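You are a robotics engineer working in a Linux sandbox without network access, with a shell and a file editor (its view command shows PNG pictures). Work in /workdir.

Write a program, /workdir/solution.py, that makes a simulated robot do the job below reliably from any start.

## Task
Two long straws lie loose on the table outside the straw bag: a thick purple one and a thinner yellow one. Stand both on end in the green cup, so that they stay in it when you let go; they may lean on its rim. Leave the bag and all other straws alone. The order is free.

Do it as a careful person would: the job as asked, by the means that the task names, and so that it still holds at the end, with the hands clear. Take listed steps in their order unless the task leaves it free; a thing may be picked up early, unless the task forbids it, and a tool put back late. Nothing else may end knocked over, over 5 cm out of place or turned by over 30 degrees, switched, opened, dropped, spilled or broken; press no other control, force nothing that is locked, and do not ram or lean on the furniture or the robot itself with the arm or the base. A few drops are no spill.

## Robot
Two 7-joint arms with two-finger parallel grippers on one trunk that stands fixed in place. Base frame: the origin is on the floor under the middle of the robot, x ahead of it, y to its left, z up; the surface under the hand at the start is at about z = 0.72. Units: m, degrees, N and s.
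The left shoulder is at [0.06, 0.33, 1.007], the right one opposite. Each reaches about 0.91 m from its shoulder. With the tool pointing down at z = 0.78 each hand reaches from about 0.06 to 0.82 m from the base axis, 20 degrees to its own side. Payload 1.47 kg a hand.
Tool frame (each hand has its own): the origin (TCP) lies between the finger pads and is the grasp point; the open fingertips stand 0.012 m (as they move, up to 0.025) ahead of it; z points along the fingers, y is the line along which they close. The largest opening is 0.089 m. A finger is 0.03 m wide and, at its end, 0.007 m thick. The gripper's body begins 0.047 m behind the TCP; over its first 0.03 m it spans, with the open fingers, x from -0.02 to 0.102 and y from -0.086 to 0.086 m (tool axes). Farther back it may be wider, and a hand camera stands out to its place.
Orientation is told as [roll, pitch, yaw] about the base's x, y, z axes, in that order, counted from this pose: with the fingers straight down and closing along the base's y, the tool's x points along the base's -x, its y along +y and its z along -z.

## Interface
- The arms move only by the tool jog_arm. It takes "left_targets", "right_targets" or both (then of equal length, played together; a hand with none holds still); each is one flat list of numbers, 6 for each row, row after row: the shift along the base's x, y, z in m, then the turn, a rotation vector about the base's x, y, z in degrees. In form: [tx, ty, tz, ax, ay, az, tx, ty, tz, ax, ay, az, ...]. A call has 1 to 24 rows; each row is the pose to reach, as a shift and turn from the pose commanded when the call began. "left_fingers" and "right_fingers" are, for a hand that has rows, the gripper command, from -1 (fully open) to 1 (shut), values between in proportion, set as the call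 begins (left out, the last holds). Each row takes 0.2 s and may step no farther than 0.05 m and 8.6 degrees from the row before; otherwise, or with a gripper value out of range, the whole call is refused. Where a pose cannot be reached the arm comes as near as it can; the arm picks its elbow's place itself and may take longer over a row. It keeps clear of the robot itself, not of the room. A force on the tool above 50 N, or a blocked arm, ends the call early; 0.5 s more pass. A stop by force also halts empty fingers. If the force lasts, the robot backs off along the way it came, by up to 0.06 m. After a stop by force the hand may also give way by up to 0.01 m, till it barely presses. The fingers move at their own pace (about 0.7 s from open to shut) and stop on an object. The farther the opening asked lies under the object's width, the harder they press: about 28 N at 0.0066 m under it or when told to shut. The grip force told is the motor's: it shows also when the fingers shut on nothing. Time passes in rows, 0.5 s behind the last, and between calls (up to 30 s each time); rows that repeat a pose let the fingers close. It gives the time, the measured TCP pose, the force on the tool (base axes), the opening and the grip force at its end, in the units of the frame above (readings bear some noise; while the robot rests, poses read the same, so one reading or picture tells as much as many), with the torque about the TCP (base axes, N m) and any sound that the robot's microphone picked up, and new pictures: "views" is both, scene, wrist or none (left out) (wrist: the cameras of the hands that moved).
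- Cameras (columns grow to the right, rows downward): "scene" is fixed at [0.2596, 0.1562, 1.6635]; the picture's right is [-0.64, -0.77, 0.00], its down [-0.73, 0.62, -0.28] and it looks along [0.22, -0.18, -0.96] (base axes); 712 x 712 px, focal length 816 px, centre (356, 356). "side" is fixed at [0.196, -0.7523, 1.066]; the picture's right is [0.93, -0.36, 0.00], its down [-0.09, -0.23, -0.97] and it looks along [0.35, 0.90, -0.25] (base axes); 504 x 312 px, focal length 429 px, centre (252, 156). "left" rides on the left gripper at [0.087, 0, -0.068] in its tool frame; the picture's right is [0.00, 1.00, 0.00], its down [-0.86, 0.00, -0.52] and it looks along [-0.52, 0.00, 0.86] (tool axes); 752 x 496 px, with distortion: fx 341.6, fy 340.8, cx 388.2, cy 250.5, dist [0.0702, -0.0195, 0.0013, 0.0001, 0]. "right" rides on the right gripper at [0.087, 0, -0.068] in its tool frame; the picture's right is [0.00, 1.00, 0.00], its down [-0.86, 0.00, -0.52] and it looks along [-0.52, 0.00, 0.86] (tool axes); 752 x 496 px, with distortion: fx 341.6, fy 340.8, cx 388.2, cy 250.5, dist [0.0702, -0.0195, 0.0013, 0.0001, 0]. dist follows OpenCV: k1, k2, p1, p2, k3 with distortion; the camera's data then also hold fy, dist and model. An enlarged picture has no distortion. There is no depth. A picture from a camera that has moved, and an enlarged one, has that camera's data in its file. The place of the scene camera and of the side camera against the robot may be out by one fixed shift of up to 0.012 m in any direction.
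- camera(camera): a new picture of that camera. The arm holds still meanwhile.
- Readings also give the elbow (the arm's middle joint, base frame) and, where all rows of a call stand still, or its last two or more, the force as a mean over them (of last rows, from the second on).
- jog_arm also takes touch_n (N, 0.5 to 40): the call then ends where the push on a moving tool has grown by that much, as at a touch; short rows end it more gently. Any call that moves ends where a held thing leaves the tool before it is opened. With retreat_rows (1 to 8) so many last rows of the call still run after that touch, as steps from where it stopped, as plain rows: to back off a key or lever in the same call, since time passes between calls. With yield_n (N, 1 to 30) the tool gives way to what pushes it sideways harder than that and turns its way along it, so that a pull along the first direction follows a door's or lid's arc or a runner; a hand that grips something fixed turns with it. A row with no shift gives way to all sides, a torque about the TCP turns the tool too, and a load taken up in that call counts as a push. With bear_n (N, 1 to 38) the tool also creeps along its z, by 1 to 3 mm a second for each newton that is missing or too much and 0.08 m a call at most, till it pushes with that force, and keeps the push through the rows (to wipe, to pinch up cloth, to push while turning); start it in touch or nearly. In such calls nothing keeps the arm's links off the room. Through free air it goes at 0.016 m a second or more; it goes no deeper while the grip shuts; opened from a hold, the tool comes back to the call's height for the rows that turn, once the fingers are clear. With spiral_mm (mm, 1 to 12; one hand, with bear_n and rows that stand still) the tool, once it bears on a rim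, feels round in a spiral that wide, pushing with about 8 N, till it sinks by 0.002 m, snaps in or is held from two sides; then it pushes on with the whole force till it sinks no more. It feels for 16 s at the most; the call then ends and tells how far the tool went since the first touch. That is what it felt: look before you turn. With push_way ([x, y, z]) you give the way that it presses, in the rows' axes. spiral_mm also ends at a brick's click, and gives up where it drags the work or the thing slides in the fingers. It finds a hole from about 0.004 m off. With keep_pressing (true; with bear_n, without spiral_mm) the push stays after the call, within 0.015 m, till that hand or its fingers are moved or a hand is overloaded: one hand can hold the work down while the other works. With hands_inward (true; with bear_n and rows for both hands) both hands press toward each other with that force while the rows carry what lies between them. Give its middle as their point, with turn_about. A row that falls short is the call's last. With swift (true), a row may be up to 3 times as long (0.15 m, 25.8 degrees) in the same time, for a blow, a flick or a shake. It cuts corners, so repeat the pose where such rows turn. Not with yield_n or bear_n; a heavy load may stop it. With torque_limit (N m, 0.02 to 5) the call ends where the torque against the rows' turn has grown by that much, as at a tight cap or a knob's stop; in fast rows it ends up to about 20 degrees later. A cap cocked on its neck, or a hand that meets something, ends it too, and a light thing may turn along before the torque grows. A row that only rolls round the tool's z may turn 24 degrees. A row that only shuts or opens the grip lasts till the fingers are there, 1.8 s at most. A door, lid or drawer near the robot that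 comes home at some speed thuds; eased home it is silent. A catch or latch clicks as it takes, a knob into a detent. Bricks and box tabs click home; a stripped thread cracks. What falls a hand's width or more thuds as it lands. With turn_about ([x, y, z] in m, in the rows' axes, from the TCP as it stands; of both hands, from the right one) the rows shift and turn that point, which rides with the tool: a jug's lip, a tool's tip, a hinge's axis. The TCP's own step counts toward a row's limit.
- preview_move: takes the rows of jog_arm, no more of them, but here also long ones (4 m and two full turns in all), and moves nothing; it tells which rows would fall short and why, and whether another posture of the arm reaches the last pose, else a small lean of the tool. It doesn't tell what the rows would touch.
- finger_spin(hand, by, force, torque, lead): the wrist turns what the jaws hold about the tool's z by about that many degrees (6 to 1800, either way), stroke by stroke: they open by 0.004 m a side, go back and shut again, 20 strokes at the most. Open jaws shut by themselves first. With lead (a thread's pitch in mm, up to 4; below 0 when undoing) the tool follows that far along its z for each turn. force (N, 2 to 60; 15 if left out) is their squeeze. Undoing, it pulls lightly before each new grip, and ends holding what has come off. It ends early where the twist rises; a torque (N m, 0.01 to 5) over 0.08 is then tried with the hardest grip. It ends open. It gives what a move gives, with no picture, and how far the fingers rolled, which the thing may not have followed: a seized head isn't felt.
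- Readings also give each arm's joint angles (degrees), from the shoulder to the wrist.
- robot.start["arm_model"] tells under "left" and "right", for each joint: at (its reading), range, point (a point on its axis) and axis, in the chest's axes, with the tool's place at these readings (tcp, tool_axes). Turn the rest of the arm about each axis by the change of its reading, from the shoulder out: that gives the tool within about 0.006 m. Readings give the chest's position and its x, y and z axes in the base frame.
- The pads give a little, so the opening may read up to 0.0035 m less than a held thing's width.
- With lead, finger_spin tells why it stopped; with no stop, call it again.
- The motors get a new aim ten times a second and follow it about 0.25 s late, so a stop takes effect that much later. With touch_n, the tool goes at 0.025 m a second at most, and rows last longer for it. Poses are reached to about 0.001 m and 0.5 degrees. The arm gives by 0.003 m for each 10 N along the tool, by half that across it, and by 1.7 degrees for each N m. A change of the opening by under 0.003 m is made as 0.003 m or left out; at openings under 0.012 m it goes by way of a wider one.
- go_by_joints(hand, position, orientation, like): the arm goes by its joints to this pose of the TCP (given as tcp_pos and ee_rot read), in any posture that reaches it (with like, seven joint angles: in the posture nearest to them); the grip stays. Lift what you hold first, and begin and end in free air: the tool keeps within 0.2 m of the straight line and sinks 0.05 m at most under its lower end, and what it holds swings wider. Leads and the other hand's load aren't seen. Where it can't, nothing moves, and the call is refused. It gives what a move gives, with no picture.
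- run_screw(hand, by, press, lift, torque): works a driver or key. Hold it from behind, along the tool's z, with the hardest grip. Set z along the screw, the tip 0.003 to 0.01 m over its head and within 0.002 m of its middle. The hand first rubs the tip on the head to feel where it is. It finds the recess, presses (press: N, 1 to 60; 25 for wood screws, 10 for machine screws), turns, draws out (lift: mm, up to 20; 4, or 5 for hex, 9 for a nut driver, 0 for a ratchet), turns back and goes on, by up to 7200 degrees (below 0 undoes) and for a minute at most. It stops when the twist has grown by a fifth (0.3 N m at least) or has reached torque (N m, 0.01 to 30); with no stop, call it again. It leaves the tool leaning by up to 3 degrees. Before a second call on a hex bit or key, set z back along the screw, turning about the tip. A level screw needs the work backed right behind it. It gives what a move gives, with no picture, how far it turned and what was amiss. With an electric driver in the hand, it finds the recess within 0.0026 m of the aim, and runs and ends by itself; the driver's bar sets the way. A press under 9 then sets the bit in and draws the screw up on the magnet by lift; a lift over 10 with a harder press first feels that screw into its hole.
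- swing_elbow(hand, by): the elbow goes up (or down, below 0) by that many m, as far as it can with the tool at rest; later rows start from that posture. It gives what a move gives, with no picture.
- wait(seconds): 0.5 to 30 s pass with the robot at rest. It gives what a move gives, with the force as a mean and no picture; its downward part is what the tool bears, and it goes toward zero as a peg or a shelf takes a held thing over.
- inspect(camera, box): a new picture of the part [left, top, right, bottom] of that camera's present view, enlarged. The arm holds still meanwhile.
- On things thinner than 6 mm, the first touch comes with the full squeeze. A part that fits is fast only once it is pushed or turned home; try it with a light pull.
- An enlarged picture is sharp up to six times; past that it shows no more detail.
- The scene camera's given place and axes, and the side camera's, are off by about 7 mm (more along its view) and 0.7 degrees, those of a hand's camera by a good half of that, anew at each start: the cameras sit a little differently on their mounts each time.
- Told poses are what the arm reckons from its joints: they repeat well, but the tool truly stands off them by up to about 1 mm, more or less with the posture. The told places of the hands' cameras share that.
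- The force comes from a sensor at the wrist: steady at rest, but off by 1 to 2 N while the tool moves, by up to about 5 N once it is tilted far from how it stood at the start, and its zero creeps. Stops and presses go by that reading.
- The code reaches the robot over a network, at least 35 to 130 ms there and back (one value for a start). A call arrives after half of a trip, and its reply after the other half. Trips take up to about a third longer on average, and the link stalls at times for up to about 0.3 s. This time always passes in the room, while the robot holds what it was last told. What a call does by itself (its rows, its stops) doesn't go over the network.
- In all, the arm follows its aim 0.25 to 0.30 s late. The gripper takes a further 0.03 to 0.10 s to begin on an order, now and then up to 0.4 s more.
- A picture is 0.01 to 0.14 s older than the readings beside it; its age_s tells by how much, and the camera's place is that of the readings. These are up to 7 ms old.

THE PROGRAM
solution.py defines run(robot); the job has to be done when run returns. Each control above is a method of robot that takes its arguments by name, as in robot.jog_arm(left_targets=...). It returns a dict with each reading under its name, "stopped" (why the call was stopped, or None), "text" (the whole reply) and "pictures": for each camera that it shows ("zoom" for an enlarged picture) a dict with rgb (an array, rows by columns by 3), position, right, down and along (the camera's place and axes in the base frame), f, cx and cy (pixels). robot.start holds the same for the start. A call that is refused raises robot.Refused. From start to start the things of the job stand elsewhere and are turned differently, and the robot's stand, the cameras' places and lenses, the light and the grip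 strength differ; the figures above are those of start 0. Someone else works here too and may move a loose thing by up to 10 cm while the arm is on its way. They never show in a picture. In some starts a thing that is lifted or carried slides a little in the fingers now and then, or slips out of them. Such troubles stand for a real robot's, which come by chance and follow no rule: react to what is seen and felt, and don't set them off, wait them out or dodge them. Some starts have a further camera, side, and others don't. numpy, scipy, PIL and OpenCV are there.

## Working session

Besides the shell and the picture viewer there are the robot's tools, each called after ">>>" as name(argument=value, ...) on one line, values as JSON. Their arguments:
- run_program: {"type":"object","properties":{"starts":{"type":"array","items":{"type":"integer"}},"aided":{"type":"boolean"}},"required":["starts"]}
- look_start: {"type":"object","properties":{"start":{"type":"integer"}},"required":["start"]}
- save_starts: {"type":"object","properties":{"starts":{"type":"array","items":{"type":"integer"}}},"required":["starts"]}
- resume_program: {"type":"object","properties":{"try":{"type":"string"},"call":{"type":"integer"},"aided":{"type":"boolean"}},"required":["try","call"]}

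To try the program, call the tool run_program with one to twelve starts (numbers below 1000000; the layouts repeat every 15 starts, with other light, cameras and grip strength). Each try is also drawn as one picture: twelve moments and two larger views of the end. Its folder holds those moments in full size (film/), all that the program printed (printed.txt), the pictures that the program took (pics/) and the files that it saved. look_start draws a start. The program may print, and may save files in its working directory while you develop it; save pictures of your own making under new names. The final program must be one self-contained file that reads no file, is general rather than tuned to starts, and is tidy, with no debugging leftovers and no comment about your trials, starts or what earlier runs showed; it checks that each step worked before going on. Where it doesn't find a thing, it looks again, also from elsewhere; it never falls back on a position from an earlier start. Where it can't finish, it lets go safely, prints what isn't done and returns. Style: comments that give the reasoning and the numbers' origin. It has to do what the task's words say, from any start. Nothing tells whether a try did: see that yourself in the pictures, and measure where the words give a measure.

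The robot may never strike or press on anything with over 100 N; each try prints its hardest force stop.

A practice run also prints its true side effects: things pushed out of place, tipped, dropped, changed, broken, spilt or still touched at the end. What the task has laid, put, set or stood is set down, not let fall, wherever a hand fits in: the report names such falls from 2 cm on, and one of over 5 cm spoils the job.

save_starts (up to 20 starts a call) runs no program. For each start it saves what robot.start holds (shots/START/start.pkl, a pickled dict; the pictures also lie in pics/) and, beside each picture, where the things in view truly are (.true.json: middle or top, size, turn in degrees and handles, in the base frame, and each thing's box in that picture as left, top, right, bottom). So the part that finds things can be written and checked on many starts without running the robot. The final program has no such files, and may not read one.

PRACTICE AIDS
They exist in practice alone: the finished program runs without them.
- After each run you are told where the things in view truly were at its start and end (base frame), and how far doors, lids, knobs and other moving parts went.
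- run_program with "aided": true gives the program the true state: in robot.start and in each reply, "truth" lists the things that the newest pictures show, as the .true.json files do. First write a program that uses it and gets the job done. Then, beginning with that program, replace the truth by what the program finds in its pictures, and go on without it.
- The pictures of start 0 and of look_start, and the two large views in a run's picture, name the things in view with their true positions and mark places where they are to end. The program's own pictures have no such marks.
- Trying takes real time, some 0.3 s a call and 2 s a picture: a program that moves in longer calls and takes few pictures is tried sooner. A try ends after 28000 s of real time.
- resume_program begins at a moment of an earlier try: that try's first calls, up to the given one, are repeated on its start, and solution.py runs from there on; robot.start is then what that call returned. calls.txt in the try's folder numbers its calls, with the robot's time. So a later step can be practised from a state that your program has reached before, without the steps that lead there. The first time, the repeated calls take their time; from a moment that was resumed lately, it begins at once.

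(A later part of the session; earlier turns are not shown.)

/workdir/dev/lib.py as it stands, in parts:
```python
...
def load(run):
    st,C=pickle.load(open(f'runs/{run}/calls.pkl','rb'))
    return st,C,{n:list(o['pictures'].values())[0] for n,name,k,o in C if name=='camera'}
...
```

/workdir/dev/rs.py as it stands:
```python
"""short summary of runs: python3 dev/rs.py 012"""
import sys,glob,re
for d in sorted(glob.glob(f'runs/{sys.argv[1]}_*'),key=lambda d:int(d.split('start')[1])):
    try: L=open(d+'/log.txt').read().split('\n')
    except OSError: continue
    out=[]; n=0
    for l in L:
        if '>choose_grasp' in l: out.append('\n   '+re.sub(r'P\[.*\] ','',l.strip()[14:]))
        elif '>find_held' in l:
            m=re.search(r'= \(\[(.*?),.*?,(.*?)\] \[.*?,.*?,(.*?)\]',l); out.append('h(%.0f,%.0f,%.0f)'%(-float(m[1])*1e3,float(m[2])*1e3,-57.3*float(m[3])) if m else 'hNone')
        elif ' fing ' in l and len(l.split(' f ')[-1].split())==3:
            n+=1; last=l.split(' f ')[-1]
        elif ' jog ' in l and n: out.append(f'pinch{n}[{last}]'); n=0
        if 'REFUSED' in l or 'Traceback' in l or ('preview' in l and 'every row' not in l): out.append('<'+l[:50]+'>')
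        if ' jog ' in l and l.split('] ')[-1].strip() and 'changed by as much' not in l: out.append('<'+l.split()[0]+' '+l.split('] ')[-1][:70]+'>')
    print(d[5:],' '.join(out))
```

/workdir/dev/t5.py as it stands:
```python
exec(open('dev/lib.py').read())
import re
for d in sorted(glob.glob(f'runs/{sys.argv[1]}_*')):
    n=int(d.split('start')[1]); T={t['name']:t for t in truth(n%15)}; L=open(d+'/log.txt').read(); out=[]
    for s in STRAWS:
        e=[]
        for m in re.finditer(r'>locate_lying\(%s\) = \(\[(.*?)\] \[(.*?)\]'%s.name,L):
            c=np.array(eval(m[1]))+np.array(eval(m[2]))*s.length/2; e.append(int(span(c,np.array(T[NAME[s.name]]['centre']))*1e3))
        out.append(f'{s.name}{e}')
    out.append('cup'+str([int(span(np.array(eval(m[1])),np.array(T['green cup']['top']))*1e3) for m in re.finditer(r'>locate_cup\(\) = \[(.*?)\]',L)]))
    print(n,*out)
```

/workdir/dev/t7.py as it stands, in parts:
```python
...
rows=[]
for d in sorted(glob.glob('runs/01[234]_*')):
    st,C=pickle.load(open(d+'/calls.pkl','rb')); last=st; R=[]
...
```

>>> run_program(starts=[31373,42424,77765,123456,234567,345688,456794,567891,678902,789028,890139,901250])

```text
start 31373: the program ran to its end; ended at 149 s after 108 calls; force stops 0; side effects: none; picture: runs/024_start31373/film.png
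truly, at the start (base frame, m): smoothie straw middle [0.389, 0.033, 0.724], turned -118.0 degrees; green cup top [0.84, -0.243, 0.724], turned 100.0 degrees; wide straw middle [0.652, -0.063, 0.726], turned -157.0 degrees; short bendy straw middle [0.67, -0.39, 0.723], turned 0.0 degrees; short bendy straw middle [0.67, -0.412, 0.723], turned 3.0 degrees; short bendy straw middle [0.67, -0.434, 0.723], turned 6.0 degrees; far loop of the green cup middle [0.801, -0.217, 0.793], turned to 0.0 degrees (shut 0.0, open 160.0)
truly, at the end (base frame, m): smoothie straw middle [0.851, -0.283, 0.833], turned 89.0 degrees; green cup top [0.84, -0.243, 0.724], turned 100.0 degrees; wide straw middle [0.853, -0.212, 0.824], turned 70.0 degrees; short bendy straw middle [0.67, -0.434, 0.723], turned 6.0 degrees; short bendy straw middle [0.67, -0.412, 0.723], turned 3.0 degrees; short bendy straw middle [0.67, -0.39, 0.723], turned 0.0 degrees
truly, parts that move: far loop of the green cup turns from 0 (shut) to 160 (open) degrees: 0 at the start, 0 to 0 on the way, 0 at the end; near loop of the green cup turns from 0 (shut) to 160 (open) degrees: 0 at the start, 0 to 0 on the way, 0 at the end
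Done: both straws stand in the cup.

start 42424: the program ran to its end; ended at 129 s after 97 calls; force stops 0; side effects: none; picture: runs/024_start42424/film.png
truly, at the start (base frame, m): smoothie straw middle [0.382, 0.026, 0.724], turned 67.0 degrees; green cup top [0.741, -0.114, 0.724], turned -177.0 degrees; wide straw middle [0.628, 0.006, 0.726], turned -175.0 degrees; straw bag middle [0.704, 0.232, 0.731]; short bendy straw middle [0.527, -0.34, 0.723], turned 0.0 degrees; short bendy straw middle [0.527, -0.362, 0.723], turned 3.0 degrees; short bendy straw middle [0.527, -0.384, 0.723], turned 6.0 degrees; far loop of the green cup middle [0.71, -0.15, 0.793], turned to 0.0 degrees (shut 0.0, open 160.0); near loop of the green cup middle [0.772, -0.078, 0.793], turned to 0.0 degrees (shut 0.0, open 160.0); green straw cup middle [0.742, -0.122, 0.772], turned -177.0 degrees; tumbler middle [0.677, -0.4, 0.766], turned -90.0 degrees
truly, at the end (base frame, m): smoothie straw middle [0.741, -0.156, 0.832], turned -75.0 degrees; green cup top [0.741, -0.114, 0.724], turned -177.0 degrees; wide straw middle [0.772, -0.1, 0.824], turned 31.0 degrees; short bendy straw middle [0.527, -0.384, 0.723], turned 6.0 degrees; short bendy straw middle [0.527, -0.362, 0.723], turned 3.0 degrees; short bendy straw middle [0.527, -0.34, 0.723], turned 0.0 degrees; tumbler middle [0.677, -0.4, 0.766], turned -90.0 degrees; teaspoon middle [0.657, -0.52, 0.727], turned -10.0 degrees
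truly, parts that move: far loop of the green cup turns from 0 (shut) to 160 (open) degrees: 0 at the start, 0 to 0 on the way, 0 at the end; near loop of the green cup turns from 0 (shut) to 160 (open) degrees: 0 at the start, 0 to 0 on the way, 0 at the end
Done: both straws stand in the cup.

start 77765: the program ran to its end; ended at 144 s after 103 calls; force stops 0; side effects: none; picture: runs/024_start77765/film.png
truly, at the start (base frame, m): smoothie straw middle [0.346, 0.065, 0.724], turned -124.0 degrees; green cup top [0.837, 0.067, 0.724], turned 86.0 degrees; wide straw middle [0.609, -0.087, 0.726], turned 70.0 degrees; short bendy straw middle [0.492, -0.29, 0.723], turned 0.0 degrees; short bendy straw middle [0.492, -0.312, 0.723], turned 3.0 degrees; short bendy straw middle [0.492, -0.334, 0.723], turned 6.0 degrees; tumbler middle [0.642, -0.35, 0.766], turned -90.0 degrees; tumbler middle [0.752, -0.34, 0.766], turned -90.0 degrees; teaspoon middle [0.622, -0.47, 0.727], turned -10.0 degrees; tumbler middle [0.757, -0.44, 0.766], turned -90.0 degrees; straw bag middle [0.754, 0.282, 0.731]; far loop of the green cup middle [0.805, 0.102, 0.793], turned to 0.0 degrees (shut 0.0, open 160.0); coaster middle [0.602, -0.58, 0.723], turned -90.0 degrees
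truly, at the end (base frame, m): smoothie straw middle [0.83, 0.106, 0.831], turned -92.0 degrees; green cup top [0.837, 0.065, 0.724], turned 86.0 degrees; wide straw middle [0.865, 0.046, 0.824], turned -42.0 degrees; short bendy straw middle [0.492, -0.334, 0.723], turned 6.0 degrees; short bendy straw middle [0.492, -0.312, 0.723], turned 3.0 degrees; short bendy straw middle [0.492, -0.29, 0.723], turned 0.0 degrees; tumbler middle [0.642, -0.35, 0.766], turned -90.0 degrees; teaspoon middle [0.622, -0.47, 0.727], turned -10.0 degrees; coaster middle [0.602, -0.58, 0.723], turned -90.0 degrees; water jug middle [0.742, -0.6, 0.825], turned -110.0 degrees
truly, parts that move: far loop of the green cup turns from 0 (shut) to 160 (open) degrees: 0 at the start, 0 to 0 on the way, 0 at the end; near loop of the green cup turns from 0 (shut) to 160 (open) degrees: 0 at the start, 0 to 0 on the way, 0 at the end
Done: both straws stand in the cup.

start 123456: the program ran to its end; ended at 144 s after 115 calls; force stops 0; side effects: none; picture: runs/024_start123456/film.png
truly, at the start (base frame, m): smoothie straw middle [0.488, 0.082, 0.724], turned 61.0 degrees; green cup top [0.783, -0.245, 0.724], turned -151.0 degrees; wide straw middle [0.547, -0.277, 0.726], turned 143.0 degrees; straw bag middle [0.754, 0.182, 0.731]; short bendy straw middle [0.62, -0.52, 0.723], turned 0.0 degrees; short bendy straw middle [0.62, -0.542, 0.723], turned 3.0 degrees; far loop of the green cup middle [0.771, -0.291, 0.793], turned to 0.0 degrees (shut 0.0, open 160.0); short bendy straw middle [0.62, -0.564, 0.723], turned 6.0 degrees; near loop of the green cup middle [0.795, -0.199, 0.793], turned to 0.0 degrees (shut 0.0, open 160.0)
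truly, at the end (base frame, m): smoothie straw middle [0.779, -0.204, 0.83], turned 86.0 degrees; green cup top [0.783, -0.245, 0.724], turned -151.0 degrees; wide straw middle [0.805, -0.271, 0.824], turned 122.0 degrees; short bendy straw middle [0.62, -0.52, 0.723], turned 0.0 degrees; short bendy straw middle [0.62, -0.542, 0.723], turned 3.0 degrees; short bendy straw middle [0.62, -0.564, 0.723], turned 6.0 degrees
truly, parts that move: far loop of the green cup turns from 0 (shut) to 160 (open) degrees: 0 at the start, 0 to 0 on the way, 0 at the end; near loop of the green cup turns from 0 (shut) to 160 (open) degrees: 0 at the start, 0 to 0 on the way, 0 at the end
Done: both straws stand in the cup.

start 234567: the program ran to its end; ended at 131 s after 107 calls; force stops 0; side effects: none; picture: runs/024_start234567/film.png
truly, at the start (base frame, m): smoothie straw middle [0.447, -0.088, 0.724], turned 37.0 degrees; green cup top [0.623, 0.06, 0.724], turned 2.0 degrees; wide straw middle [0.603, -0.198, 0.726], turned 97.0 degrees; near loop of the green cup middle [0.592, 0.024, 0.793], turned to 0.0 degrees (shut 0.0, open 160.0); green straw cup middle [0.622, 0.067, 0.772], turned 2.0 degrees; short bendy straw middle [0.516, -0.34, 0.723], turned 0.0 degrees; short bendy straw middle [0.516, -0.362, 0.723], turned 3.0 degrees; short bendy straw middle [0.516, -0.384, 0.723], turned 6.0 degrees; tumbler middle [0.666, -0.4, 0.766], turned -90.0 degrees; straw bag middle [0.704, 0.232, 0.731]; teaspoon middle [0.646, -0.52, 0.727], turned -10.0 degrees; tumbler middle [0.776, -0.39, 0.766], turned -90.0 degrees; tumbler middle [0.781, -0.49, 0.766], turned -90.0 degrees
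truly, at the end (base frame, m): smoothie straw middle [0.607, 0.098, 0.832], turned -82.0 degrees; green cup top [0.623, 0.06, 0.724], turned 2.0 degrees; wide straw middle [0.653, 0.044, 0.825], turned -36.0 degrees; short bendy straw middle [0.516, -0.384, 0.723], turned 6.0 degrees; short bendy straw middle [0.516, -0.362, 0.723], turned 3.0 degrees; short bendy straw middle [0.516, -0.34, 0.723], turned 0.0 degrees; tumbler middle [0.666, -0.4, 0.766], turned -90.0 degrees; teaspoon middle [0.646, -0.52, 0.727], turned -10.0 degrees
truly, parts that move: near loop of the green cup turns from 0 (shut) to 160 (open) degrees: 0 at the start, 0 to 0 on the way, 0 at the end; far loop of the green cup turns from 0 (shut) to 160 (open) degrees: 0 at the start, 0 to 0 on the way, 0 at the end
Done: both straws stand in the cup.

start 345688: the program ran to its end; ended at 126 s after 103 calls; force stops 0; side effects: none; picture: runs/024_start345688/film.png
truly, at the start (base frame, m): smoothie straw middle [0.415, 0.223, 0.724], turned -143.0 degrees; green cup top [0.59, 0.134, 0.724], turned -173.0 degrees; wide straw middle [0.494, -0.058, 0.726], turned -150.0 degrees; near loop of the green cup middle [0.618, 0.172, 0.793], turned to 0.0 degrees (shut 0.0, open 160.0); far loop of the green cup middle [0.562, 0.096, 0.793], turned to 0.0 degrees (shut 0.0, open 160.0); straw bag middle [0.704, 0.282, 0.731]; green straw cup middle [0.592, 0.127, 0.772], turned -173.0 degrees; short bendy straw middle [0.514, -0.29, 0.723], turned 0.0 degrees; short bendy straw middle [0.514, -0.312, 0.723], turned 3.0 degrees; short bendy straw middle [0.514, -0.334, 0.723], turned 6.0 degrees; tumbler middle [0.664, -0.35, 0.766], turned -90.0 degrees
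truly, at the end (base frame, m): smoothie straw middle [0.578, 0.094, 0.832], turned -93.0 degrees; green cup top [0.59, 0.134, 0.724], turned -173.0 degrees; wide straw middle [0.617, 0.155, 0.824], turned 45.0 degrees; short bendy straw middle [0.514, -0.334, 0.723], turned 6.0 degrees; short bendy straw middle [0.514, -0.312, 0.723], turned 3.0 degrees; short bendy straw middle [0.514, -0.29, 0.723], turned 0.0 degrees; tumbler middle [0.664, -0.35, 0.766], turned -90.0 degrees; teaspoon middle [0.644, -0.47, 0.727], turned -10.0 degrees; coaster middle [0.624, -0.58, 0.723], turned -90.0 degrees; near loop of the green cup middle [0.618, 0.172, 0.793], turned to 0.0 degrees (shut 0.0, open 160.0)
truly, parts that move: near loop of the green cup turns from 0 (shut) to 160 (open) degrees: 0 at the start, 0 to 0 on the way, 0 at the end; far loop of the green cup turns from 0 (shut) to 160 (open) degrees: 0 at the start, 0 to 0 on the way, 0 at the end
Done: both straws stand in the cup.

start 456794: the program ran to its end; ended at 121 s after 92 calls; force stops 0; side effects: none; picture: runs/024_start456794/film.png
truly, at the start (base frame, m): smoothie straw middle [0.373, -0.119, 0.724], turned 146.0 degrees; green cup top [0.58, 0.009, 0.724], turned -59.0 degrees; wide straw middle [0.719, -0.155, 0.726], turned -157.0 degrees; near loop of the green cup middle [0.534, 0.019, 0.793], turned to 0.0 degrees (shut 0.0, open 160.0); green straw cup middle [0.586, 0.014, 0.772], turned -59.0 degrees; far loop of the green cup middle [0.626, -0.001, 0.793], turned to 0.0 degrees (shut 0.0, open 160.0); short bendy straw middle [0.576, -0.34, 0.723], turned 0.0 degrees; short bendy straw middle [0.576, -0.362, 0.723], turned 3.0 degrees; short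 bendy straw middle [0.576, -0.384, 0.723], turned 6.0 degrees; straw bag middle [0.754, 0.232, 0.731]
truly, at the end (base frame, m): smoothie straw middle [0.539, 0.014, 0.831], turned 3.0 degrees; green cup top [0.58, 0.009, 0.724], turned -59.0 degrees; wide straw middle [0.607, -0.013, 0.824], turned -33.0 degrees; short bendy straw middle [0.576, -0.384, 0.723], turned 6.0 degrees; short bendy straw middle [0.576, -0.362, 0.723], turned 3.0 degrees; short bendy straw middle [0.576, -0.34, 0.723], turned 0.0 degrees; tumbler middle [0.726, -0.4, 0.766], turned -90.0 degrees
truly, parts that move: near loop of the green cup turns from 0 (shut) to 160 (open) degrees: 0 at the start, 0 to 0 on the way, 0 at the end; far loop of the green cup turns from 0 (shut) to 160 (open) degrees: 0 at the start, 0 to 0 on the way, 0 at the end
Done: both straws stand in the cup.

start 567891: the program ran to its end; ended at 164 s after 138 calls; force stops 0; side effects: none; picture: runs/024_start567891/film.png
truly, at the start (base frame, m): smoothie straw middle [0.488, 0.082, 0.724], turned 61.0 degrees; green cup top [0.783, -0.245, 0.724], turned -151.0 degrees; wide straw middle [0.547, -0.277, 0.726], turned 143.0 degrees; short bendy straw middle [0.62, -0.52, 0.723], turned 0.0 degrees; short bendy straw middle [0.62, -0.542, 0.723], turned 3.0 degrees; short bendy straw middle [0.62, -0.564, 0.723], turned 6.0 degrees; far loop of the green cup middle [0.771, -0.291, 0.793], turned to 0.0 degrees (shut 0.0, open 160.0); straw bag middle [0.754, 0.182, 0.731]; tumbler middle [0.77, -0.58, 0.766], turned -90.0 degrees; green straw cup middle [0.787, -0.251, 0.772], turned -151.0 degrees; tumbler middle [0.88, -0.57, 0.766], turned -90.0 degrees; teaspoon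 middle [0.75, -0.7, 0.727], turned -10.0 degrees
truly, at the end (base frame, m): smoothie straw middle [0.792, -0.205, 0.832], turned -90.0 degrees; green cup top [0.783, -0.245, 0.724], turned -151.0 degrees; wide straw middle [0.795, -0.277, 0.824], turned 120.0 degrees; short bendy straw middle [0.62, -0.52, 0.723], turned 0.0 degrees; short bendy straw middle [0.62, -0.542, 0.723], turned 3.0 degrees; short bendy straw middle [0.62, -0.564, 0.723], turned 6.0 degrees
truly, parts that move: far loop of the green cup turns from 0 (shut) to 160 (open) degrees: 0 at the start, 0 to 0 on the way, 0 at the end; near loop of the green cup turns from 0 (shut) to 160 (open) degrees: 0 at the start, 0 to 0 on the way, 0 at the end
Done: both straws stand in the cup.

start 678902: the program ran to its end; ended at 120 s after 92 calls; force stops 0; side effects: none; picture: runs/024_start678902/film.png
truly, at the start (base frame, m): smoothie straw middle [0.35, 0.093, 0.724], turned -165.0 degrees; green cup top [0.8, -0.084, 0.724], turned -132.0 degrees; wide straw middle [0.6, -0.103, 0.726], turned 52.0 degrees; straw bag middle [0.754, 0.282, 0.731]; short bendy straw middle [0.571, -0.29, 0.723], turned 0.0 degrees; short bendy straw middle [0.571, -0.312, 0.723], turned 3.0 degrees; short bendy straw middle [0.571, -0.334, 0.723], turned 6.0 degrees; near loop of the green cup middle [0.796, -0.037, 0.793], turned to 0.0 degrees (shut 0.0, open 160.0)
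truly, at the end (base frame, m): smoothie straw middle [0.805, -0.125, 0.832], turned 84.0 degrees; green cup top [0.8, -0.084, 0.724], turned -132.0 degrees; wide straw middle [0.8, -0.05, 0.824], turned 87.0 degrees; short bendy straw middle [0.571, -0.334, 0.723], turned 6.0 degrees; short bendy straw middle [0.571, -0.312, 0.723], turned 3.0 degrees; short bendy straw middle [0.571, -0.29, 0.723], turned 0.0 degrees; tumbler middle [0.721, -0.35, 0.766], turned -90.0 degrees
truly, parts that move: near loop of the green cup turns from 0 (shut) to 160 (open) degrees: 0 at the start, 0 to 0 on the way, 0 at the end; far loop of the green cup turns from 0 (shut) to 160 (open) degrees: 0 at the start, 0 to 0 on the way, 0 at the end
Done: both straws stand in the cup.

start 789028: the program ran to its end; ended at 132 s after 103 calls; force stops 0; side effects: none; picture: runs/024_start789028/film.png
truly, at the start (base frame, m): smoothie straw middle [0.415, 0.223, 0.724], turned -143.0 degrees; green cup top [0.59, 0.134, 0.724], turned -173.0 degrees; wide straw middle [0.494, -0.058, 0.726], turned -150.0 degrees; near loop of the green cup middle [0.618, 0.172, 0.793], turned to 0.0 degrees (shut 0.0, open 160.0); far loop of the green cup middle [0.562, 0.096, 0.793], turned to 0.0 degrees (shut 0.0, open 160.0); green straw cup middle [0.592, 0.127, 0.772], turned -173.0 degrees; short bendy straw middle [0.514, -0.29, 0.723], turned 0.0 degrees; short bendy straw middle [0.514, -0.312, 0.723], turned 3.0 degrees; straw bag middle [0.704, 0.282, 0.731]; short bendy straw middle [0.514, -0.334, 0.723], turned 6.0 degrees; tumbler middle [0.664, -0.35, 0.766], turned -90.0 degrees
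truly, at the end (base frame, m): smoothie straw middle [0.559, 0.112, 0.831], turned -133.0 degrees; green cup top [0.592, 0.137, 0.724], turned -173.0 degrees; wide straw middle [0.621, 0.117, 0.825], turned 158.0 degrees; short bendy straw middle [0.514, -0.334, 0.723], turned 6.0 degrees; short bendy straw middle [0.514, -0.312, 0.723], turned 3.0 degrees; short bendy straw middle [0.514, -0.29, 0.723], turned 0.0 degrees; tumbler middle [0.664, -0.35, 0.766], turned -90.0 degrees; teaspoon middle [0.644, -0.47, 0.727], turned -10.0 degrees; coaster middle [0.624, -0.58, 0.723], turned -90.0 degrees; near loop of the green cup middle [0.62, 0.174, 0.793], turned to 0.0 degrees (shut 0.0, open 160.0)
truly, parts that move: near loop of the green cup turns from 0 (shut) to 160 (open) degrees: 0 at the start, 0 to 0 on the way, 0 at the end; far loop of the green cup turns from 0 (shut) to 160 (open) degrees: 0 at the start, 0 to 0.2 on the way, 0.2 at the end
Done: both straws stand in the cup.

start 890139: the program ran to its end; ended at 118 s after 95 calls; force stops 0; side effects: none; picture: runs/024_start890139/film.png
truly, at the start (base frame, m): smoothie straw middle [0.427, -0.026, 0.724], turned -178.0 degrees; green cup top [0.868, -0.015, 0.724], turned -167.0 degrees; wide straw middle [0.55, -0.16, 0.726], turned -136.0 degrees; tumbler middle [0.642, -0.4, 0.766], turned -90.0 degrees; short bendy straw middle [0.492, -0.362, 0.723], turned 3.0 degrees; short bendy straw middle [0.492, -0.34, 0.723], turned 0.0 degrees; short bendy straw middle [0.492, -0.384, 0.723], turned 6.0 degrees; tumbler middle [0.752, -0.39, 0.766], turned -90.0 degrees; teaspoon middle [0.622, -0.52, 0.727], turned -10.0 degrees; tumbler middle [0.757,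 -0.49, 0.766], turned -90.0 degrees; coaster middle [0.602, -0.63, 0.723], turned -90.0 degrees; water jug middle [0.743, -0.65, 0.825], turned -110.0 degrees; straw bag middle [0.754, 0.232, 0.731]
truly, at the end (base frame, m): smoothie straw middle [0.892, -0.049, 0.831], turned 136.0 degrees; green cup top [0.868, -0.015, 0.724], turned -167.0 degrees; wide straw middle [0.879, 0.018, 0.825], turned -95.0 degrees; short bendy straw middle [0.492, -0.384, 0.723], turned 6.0 degrees; short bendy straw middle [0.492, -0.362, 0.723], turned 3.0 degrees; short bendy straw middle [0.492, -0.34, 0.723], turned 0.0 degrees; tumbler middle [0.642, -0.4, 0.766], turned -90.0 degrees; teaspoon middle [0.622, -0.52, 0.727], turned -10.0 degrees; coaster middle [0.602, -0.63, 0.723], turned -90.0 degrees
truly, parts that move: far loop of the green cup turns from 0 (shut) to 160 (open) degrees: 0 at the start, 0 to 0 on the way, 0 at the end; near loop of the green cup turns from 0 (shut) to 160 (open) degrees: 0 at the start, 0 to 0 on the way, 0 at the end
Done: both straws stand in the cup.

start 901250: the program ran to its end; ended at 150 s after 111 calls; force stops 0; side effects: none; picture: runs/024_start901250/film.png
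truly, at the start (base frame, m): smoothie straw middle [0.346, 0.065, 0.724], turned -124.0 degrees; green cup top [0.837, 0.067, 0.724], turned 86.0 degrees; wide straw middle [0.609, -0.087, 0.726], turned 70.0 degrees; straw bag middle [0.754, 0.282, 0.731]; far loop of the green cup middle [0.805, 0.102, 0.793], turned to 0.0 degrees (shut 0.0, open 160.0); short bendy straw middle [0.492, -0.29, 0.723], turned 0.0 degrees; short bendy straw middle [0.492, -0.312, 0.723], turned 3.0 degrees; short bendy straw middle [0.492, -0.334, 0.723], turned 6.0 degrees; green straw cup middle [0.829, 0.066, 0.772], turned 86.0 degrees; tumbler middle [0.642, -0.35, 0.766], turned -90.0 degrees; near loop of the green cup middle [0.869, 0.032, 0.793], turned to 0.0 degrees (shut 0.0, open 160.0); tumbler middle [0.752, -0.34, 0.766], turned -90.0 degrees
truly, at the end (base frame, m): smoothie straw middle [0.796, 0.071, 0.832], turned -19.0 degrees; green cup top [0.837, 0.067, 0.724], turned 86.0 degrees; wide straw middle [0.865, 0.048, 0.824], turned -38.0 degrees; short bendy straw middle [0.492, -0.334, 0.723], turned 6.0 degrees; short bendy straw middle [0.492, -0.312, 0.723], turned 3.0 degrees; short bendy straw middle [0.492, -0.29, 0.723], turned 0.0 degrees; tumbler middle [0.642, -0.35, 0.766], turned -90.0 degrees; teaspoon middle [0.622, -0.47, 0.727], turned -10.0 degrees; coaster middle [0.602, -0.58, 0.723], turned -90.0 degrees; water jug middle [0.742, -0.6, 0.825], turned -110.0 degrees
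truly, parts that move: far loop of the green cup turns from 0 (shut) to 160 (open) degrees: 0 at the start, 0 to 0 on the way, 0 at the end; near loop of the green cup turns from 0 (shut) to 160 (open) degrees: 0 at the start, 0 to 0 on the way, 0 at the end
Done: both straws stand in the cup.
```

```bash
cd /workdir; python3 dev/rs.py 024 | cut -c1-160; python3 dev/t5.py 024; for r in 789028 77765; do grep -E "locate_cup|find_standing|choose_placing|find_cup" runs/024_start$r/log.txt | tail -32 | grep -v "find_cup(scene" | cut -c1-200 | head -20; echo; done
```

```text
024_start31373 
   purple) = (purple right 0.168) pinch1[0.3 0.6 0.9] h(161,54,11) h(160,54,11) h(157,51,10) 
   yellow) = (yellow right 0.188) pinch5[1.9 2.3 1.8] h(175,58,11) h(173,56,11) h(173,61,12)
024_start42424 
   purple) = (purple left 0.168) pinch1[1.2 0.3 0.7] h(164,58,12) h(163,58,12) h(164,58,12) 
   yellow) = (yellow right 0.188) pinch2[1.2 1.0 1.0] h(177,61,12) h(176,61,12) h(177,61,12)
024_start77765 
   purple) = (purple right 0.168) pinch1[0.9 0.1 0.8] h(159,57,12) h(160,58,12) h(159,55,11) 
   yellow) = (yellow right 0.188) pinch1[1.4 1.4 1.5] h(178,60,12) h(180,61,12) h(178,54,10)
024_start123456 
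   purple) = (purple right 0.168) pinch6[0.0 1.2 0.8] h(162,59,13) h(162,59,12) h(160,57,12) 
   yellow) = (yellow right 0.170) pinch2[9.1 9.4 9.8] h(166,58,12) h(166,57,12) h(164,58,12)
024_start234567 
   purple) = (purple right 0.168) pinch3[0.6 0.5 0.9] h(163,57,12) h(163,58,12) h(162,57,12) 
   yellow) = (yellow left 0.188) pinch3[0.8 1.4 0.6] h(188,60,11) h(188,60,11) h(188,61,11)
024_start345688 
   purple) = (purple left 0.168) pinch3[0.7 1.1 0.7] h(162,58,12) h(162,58,12) h(162,56,12) 
   yellow) = (yellow left 0.188) pinch2[1.1 0.7 1.4] h(184,63,12) h(183,63,12) h(183,61,12)
024_start456794 
   purple) = (purple right 0.168) pinch1[0.6 0.3 0.8] h(163,57,12) h(163,58,12) h(163,57,12) 
   yellow) = (yellow right 0.188) pinch1[0.8 1.0 0.8] h(182,61,12) h(183,61,12) h(181,64,13)
024_start567891 
   purple) = (purple right 0.168) pinch3[0.7 1.1 0.1] h(161,58,12) h(161,58,12) h(161,58,12) 
   yellow) = (yellow right 0.188) pinch10[0.9 0.9 0.8] h(183,62,12) h(181,63,12) h(181,65,13)
024_start678902 
   purple) = (purple right 0.168) pinch1[0.5 0.6 0.4] h(160,56,12) h(161,56,12) h(161,56,11) 
   yellow) = (yellow left 0.188) pinch1[0.5 0.2 1.0] h(182,62,12) h(184,62,12) h(182,62,12)
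024_start789028 
   purple) = (purple right 0.168) pinch3[0.8 0.7 0.7] h(161,56,12) h(161,57,12) h(160,57,12) 
   yellow) = (yellow left 0.188) pinch2[1.3 0.8 0.9] h(179,62,12) h(178,62,12) h(175,60,12)
024_start890139 
   purple) = (purple right 0.168) pinch1[0.9 0.3 0.3] h(163,56,11) h(162,57,12) h(163,57,12) 
   yellow) = (yellow right 0.188) pinch2[1.1 1.0 1.1] h(183,61,12) h(183,62,12) h(183,61,12)
024_start901250 
   purple) = (purple right 0.168) pinch3[0.7 0.7 0.6] h(160,57,12) h(160,57,12) h(160,57,12) 
   yellow) = (yellow right 0.188) pinch1[1.7 1.3 1.2] h(183,61,12) h(183,61,12) h(182,63,12)
123456 purple[11] yellow[7, 7] cup[5, 7, 5, 7, 4]
234567 purple[14] yellow[14, 13] cup[5, 5, 5, 7, 5]
31373 purple[11, 281] yellow[7, 7] cup[3, 8, 3, 8, 3]
345688 purple[23] yellow[18, 18] cup[4, 2, 5, 3, 4]
42424 purple[18] yellow[19, 20] cup[1, 2, 1, 3, 0]
456794 purple[12] yellow[9, 9] cup[0, 2, 0, 2, 1]
567891 purple[12] yellow[16, 16] cup[3, 4, 3, 4, 3]
678902 purple[4] yellow[1, 1] cup[7, 6, 7, 6, 7]
77765 purple[14] yellow[16, 16, 16, 629] cup[2, 4, 2, 1, 4, 2, 3]
789028 purple[7] yellow[7, 7, 358] cup[3, 5, 4, 6, 7]
890139 purple[10, 432] yellow[10, 10] cup[2, 6, 2, 6, 3]
901250 purple[10, 303] yellow[9, 9, 9] cup[4, 2, 4, 3, 2, 4, 3]
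  >find_standing(yellow) = None
  >find_cup(left#35) = [0.581,0.141,0.72]
  >find_cup(right#37) = [0.587,0.139,0.72]
  >locate_cup() = [0.587,0.138,0.72]
  >choose_placing(right purple) = (P[0.513,0.072,1.107]z[0.704,0.625,-0.336] P[0.588,0.139,1.027]z[0.704,0.625,-0.336] P[0.61,0.104,0.889]z[0.664,0.673,-0.326] P[0.557,0.05,0.915]z[0.664,0.673,-0.326]
  >find_cup(left#41) = [0.581,0.141,0.72]
  >find_cup(left#45) = [0.581,0.141,0.72]
  >find_cup(left#56) = [0.586,0.143,0.72]
  >find_cup(right#57) = None
  >locate_cup() = [0.589,0.138,0.72]
  >find_standing(purple) = ([0.568,0.152,0.724] [0.505,-0.233,0.831])
  >find_standing(yellow) = None
  >find_cup(right#81) = [0.594,0.132,0.72]
  >find_cup(left#83) = [0.596,0.134,0.72]
  >locate_cup() = [0.596,0.134,0.72]
  >find_standing(purple) = ([0.574,0.14,0.724] [0.511,-0.176,0.841])
  >choose_placing(left yellow) = (P[0.546,0.23,1.126]z[0.395,-0.851,-0.346] P[0.588,0.139,1.046]z[0.395,-0.851,-0.346] P[0.543,0.125,0.907]z[0.455,-0.825,-0.335] P[0.507,0.191,0.934]z[0.455,-0.825,-0.
  >find_cup(right#87) = [0.595,0.132,0.72]
  >find_cup(right#91) = [0.596,0.134,0.72]
  >find_cup(left#102) = [0.588,0.145,0.72]

  >find_cup(left#48) = [0.833,0.072,0.72]
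  >find_cup(right#49) = [0.836,0.058,0.72]
  >locate_cup() = [0.835,0.067,0.72]
  >find_standing(purple) = None
  >find_standing(yellow) = None
  >find_cup(left#52) = [0.834,0.07,0.72]
  >find_cup(right#53) = [0.833,0.058,0.72]
  >locate_cup() = [0.836,0.066,0.72]
  >find_standing(purple) = ([0.814,0.08,0.724] [0.438,-0.336,0.834])
  >find_standing(yellow) = None
  >find_cup(left#75) = [0.834,0.071,0.72]
  >find_cup(right#77) = [0.842,0.073,0.72]
  >locate_cup() = [0.837,0.072,0.72]
  >find_standing(purple) = ([0.822,0.092,0.724] [0.413,-0.362,0.835])
  >choose_placing(right yellow) = (P[0.738,0.027,1.125]z[0.837,0.433,-0.336] P[0.827,0.073,1.045]z[0.837,0.433,-0.336] P[0.8,0.111,0.906]z[0.866,0.378,-0.326] P[0.731,0.081,0.932]z[0.866,0.378,-0.326]
  >find_cup(left#81) = [0.834,0.072,0.72]
  >find_cup(left#85) = [0.834,0.07,0.72]
  >find_cup(left#96) = [0.834,0.069,0.72]
  >find_cup(right#97) = [0.837,0.056,0.72]
  >locate_cup() = [0.836,0.065,0.72]
```

View /workdir/runs/024_start789028/film.png

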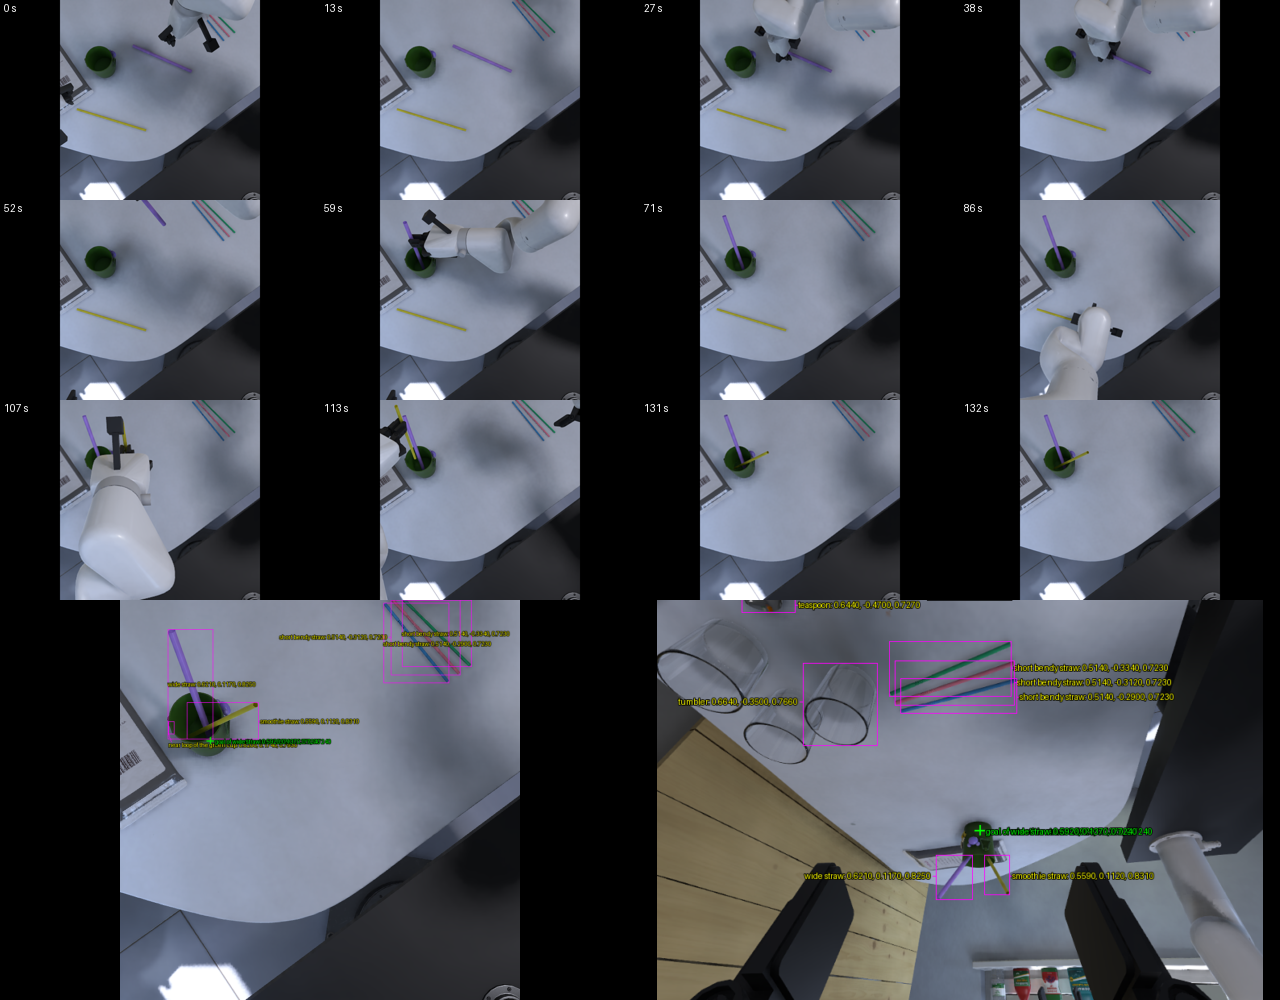

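```bash
cd /workdir; grep -n -A12 "fing right 8.3" runs/024_start123456/log.txt | cut -c1-170;  grep -B4 "fing right 8.3" runs/024_start123456/log.txt | cut -c1-170; sed -i "s#glob.glob('runs/01\[234\]_\*')#glob.glob('runs/02[234]_*')#" dev/t7.py; python3 dev/t7.py; python3 - <<'E'
import pickle,numpy as np
st,C=pickle.load(open('/workdir/runs/024_start123456/calls.pkl','rb')); t=0
for n,name,k,o in C:
    if 't' in o:
        if 84<=n<=96 and 'right_opening' in o: print(n,name,round(o['t']-t,1),o['right_opening'],o['right_finger_force'],o['right_ft_force'],o['right_tcp_pos'])
        t=o['t']
E
```

```text
119:81 fing right 8.3: 8.4  f 1.4 0.9 0.9
120-84 fing right 18.0: 17.8  f 0.1
121-85 fing right 8.1: 5.3  f 9.1 9.4 9.8
122-88 jog right t111.9 [0.5073,0.1196,0.8776] o5.3/9.3 q[47,50,-2,56,-2,85,-14] 
123-89 camera right
124-  >find_top(right#89 yellow) = 0.093
125-90 jog right t114.6 [0.4557,0.0668,1.0984] o5.3/9.6 q[47,36,-1,43,-3,112,-15] 
126-91 jog right t117.8 [0.6434,-0.156,1.1297] o5.3/9.1 q[29,-4,-12,115,-2,24,1] 
127-92 go_ left t119.0 [0.5898,0.1448,1.1005] o88.9/0.0 q[-9,1,16,104,39,61,102] 
128-93 camera left
129-94 camera scene
130-95 camera right
131-  >find_cup(left#93) = [0.787,-0.246,0.72]
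  >find_lying(right#77 yellow) = ([0.485,0.078,0.724] [-0.491,-0.871,0.] 0.268)
78 jog right t97.9 [0.5074,0.1205,0.7675] o39.9/0.0 q[48,57,-3,63,-1,72,-14] 
79 jog right t100.9 [0.5083,0.12,0.7475] o39.9/0.2 q[48,58,-2,63,-1,70,-14] stopped in row 12 (right hand): the force on the tool changed by as much as was asked; the
80 jog right t102.4 [0.5083,0.12,0.7475] o39.9/0.1 q[48,58,-2,63,-1,70,-14] 
81 fing right 8.3: 8.4  f 1.4 0.9 0.9
169
84 jog_arm 1.0 0.0178 0.1 [2.2, 0.4, 2.7] [0.5092, 0.1191, 0.7485]
85 jog_arm 1.3 0.0053 9.1 [-0.4, -0.2, 3.1] [0.5083, 0.1197, 0.7481]
86 wait 1.1 0.0053 9.4 [-0.5, -0.4, 3.0] [0.5083, 0.1197, 0.7481]
87 wait 1.1 0.0053 9.8 [-0.3, -0.2, 3.0] [0.5083, 0.1197, 0.7481]
88 jog_arm 1.7 0.0053 9.3 [0.5, 0.5, -0.6] [0.5073, 0.1196, 0.8776]
90 jog_arm 2.7 0.0053 9.6 [0.2, 0.1, -0.1] [0.4557, 0.0668, 1.0984]
91 jog_arm 3.2 0.0053 9.1 [0.0, 1.2, -0.6] [0.6434, -0.156, 1.1297]
92 go_by_joints 1.2 0.0053 9.5 [0.7, 0.4, -0.3] [0.6438, -0.1565, 1.1298]Traceback (most recent call last):
  File "/workdir/dev/t7.py", line 21, in <module>
    print(lo,hi,len(S),'err',np.round(np.percentile(e,[0,5,50,95,100]),1),'dt',np.round(np.percentile(t,[0,5,50,90,95,100]),1))
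                                      ~~~~~~~~~~~~~^^^^^^^^^^^^^^^^^^^
    return _quantile_unchecked(
        a, q, axis, out, overwrite_input, method, keepdims, weights)
    return _ureduce(a,
                    func=_quantile_ureduce_func,
    ...<5 lines>...
                    overwrite_input=overwrite_input,
                    method=method)
    r = func(a, **kwargs)
    result = _quantile(arr,
                       quantiles=q,
    ...<2 lines>...
                       out=out,
                       weights=wgt)
    slices_having_nans = np.isnan(arr[-1, ...])
                                  ~~~^^^^^^^^^
IndexError: index -1 is out of bounds for axis 0 with size 0
```

```bash
cd /workdir; cat > dev/t9.py <<'E'
import pickle,glob,numpy as np,sys
A=[]
for d in sorted(sum([glob.glob(f'runs/{p}_*') for p in sys.argv[1:]],[])):
    st,C=pickle.load(open(d+'/calls.pkl','rb')); C=[c for c in C if 'left_opening' in c[3]]
    for i,(n,name,k,o) in enumerate(C):
        if k.get('touch_n')==2 and o['stopped']:
            h='left' if 'left_targets' in k else 'right'
            f0=C[i-1][3][h+'_ft_force'][2]; z=lambda c:c[3][h+'_tcp_pos'][2]*1e3; F=lambda c:c[3][h+'_ft_force'][2]-f0
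            j=i+2; W=[]; mx=0
            while C[j][1]=='wait' or h+'_fingers' in C[j][2]:
                if C[j][1]=='wait': W.append(F(C[j])); mx=max(mx,C[j][3][h+'_finger_force'])
                j+=1
            if W: A.append((np.mean(W),d[9:],n,z(C[i]),F(C[i]),z(C[i+1])-z(C[i]),F(C[i+1]),z(C[j-1])-z(C[i]),mx))
A.sort(reverse=True)
print(len(A),'Fz while pinching',np.percentile([a[0] for a in A],[0,25,50,75,90,100]).round(1),'Fz at stop',np.percentile([a[4] for a in A],[0,25,50,75,90,100]).round(1),'rise',np.percentile([a[5] for a in A],[0,5,50,95,100]).round(1))
for a in A[:14]: print('Fpinch %.1f %s #%d z %.1f Fstop %.1f rise %.1f F %.1f dz_end %.1f grip %.1f'%a)
E
python3 dev/t9.py 012 013 014 022 023 024; python3 - <<'E'
import pickle
st,C=pickle.load(open('/workdir/runs/024_start123456/calls.pkl','rb'))
for n,name,k,o in C[77:81]: print(n,o['stopped'],o['right_tcp_pos'],o['right_ee_rot'],o['right_ft_force'],[round(x,4) for x in k['right_targets'][-6:]])
E
```

```text
128 Fz while pinching [-0.7 -0.1  0.   0.1  0.4  3.1] Fz at stop [-0.5  0.2  0.4  0.6  0.8  1.3] rise [0.  0.7 1.  1.3 1.3]
Fpinch 3.1 start500020 #53 z 745.8 Fstop 0.3 rise 0.9 F 0.2 dz_end 1.2 grip 1.1
Fpinch 2.9 start1006 #19 z 746.5 Fstop 0.5 rise 0.0 F 0.2 dz_end 1.2 grip 1.1
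Fpinch 2.7 start123456 #79 z 747.5 Fstop 0.4 rise 0.0 F 0.4 dz_end 0.6 grip 9.8
Fpinch 2.4 start678902 #18 z 746.3 Fstop 0.7 rise 0.0 F 0.4 dz_end 1.1 grip 0.6
Fpinch 0.5 start610012 #17 z 745.9 Fstop 1.1 rise 1.0 F 0.5 dz_end 1.0 grip 1.3
Fpinch 0.4 start1002 #17 z 747.2 Fstop 0.9 rise 1.0 F 0.3 dz_end 1.1 grip 1.0
Fpinch 0.4 start2000 #115 z 746.7 Fstop 0.8 rise 0.9 F 0.3 dz_end 1.0 grip 1.2
Fpinch 0.4 start500016 #93 z 746.6 Fstop 0.7 rise 1.3 F 0.6 dz_end 1.3 grip 1.2
Fpinch 0.4 start610008 #68 z 747.0 Fstop 0.6 rise 0.9 F 0.3 dz_end 1.0 grip 1.6
Fpinch 0.4 start500010 #111 z 746.7 Fstop 1.1 rise 0.9 F 0.2 dz_end 0.9 grip 0.9
Fpinch 0.4 start345688 #67 z 746.9 Fstop 1.2 rise 0.8 F 0.5 dz_end 0.8 grip 1.4
Fpinch 0.4 start1003 #101 z 746.9 Fstop 1.0 rise 0.9 F 0.3 dz_end 0.9 grip 1.3
Fpinch 0.3 start500022 #18 z 746.4 Fstop 1.2 rise 1.1 F 0.1 dz_end 1.1 grip 1.0
Fpinch 0.3 start31373 #17 z 747.0 Fstop 0.8 rise 1.2 F 0.2 dz_end 1.2 grip 0.9
78 None [0.5074, 0.1205, 0.7675] [0.0, -12.0, -119.5] [0.3, 0.2, -0.1] [-0.0003, 0.001, -0.0004, 0.0, -0.0, 0.0724]
79 stopped in row 12 (right hand): the force on the tool changed by as much as was asked; the commanded pose now lies on the row's line, as far along as the tool got [0.5083, 0.12, 0.7475] [0.0, -12.0, -119.5] [0.1, 0.2, 0.3] [0.0004, -0.0007, -0.0279, 0.0, -0.0, 0.0724]
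80 None [0.5083, 0.12, 0.7475] [0.0, -12.0, -119.5] [0.4, 0.3, 0.3] [0.0, 0.0, 0.001, 0.0, -0.0, -0.0]
81 None [0.5084, 0.1203, 0.7482] [0.0, -11.9, -119.5] [0.1, 0.7, 1.7] [0.0, 0.0, 0.0, 0.0, 0.0, 0.0]
```

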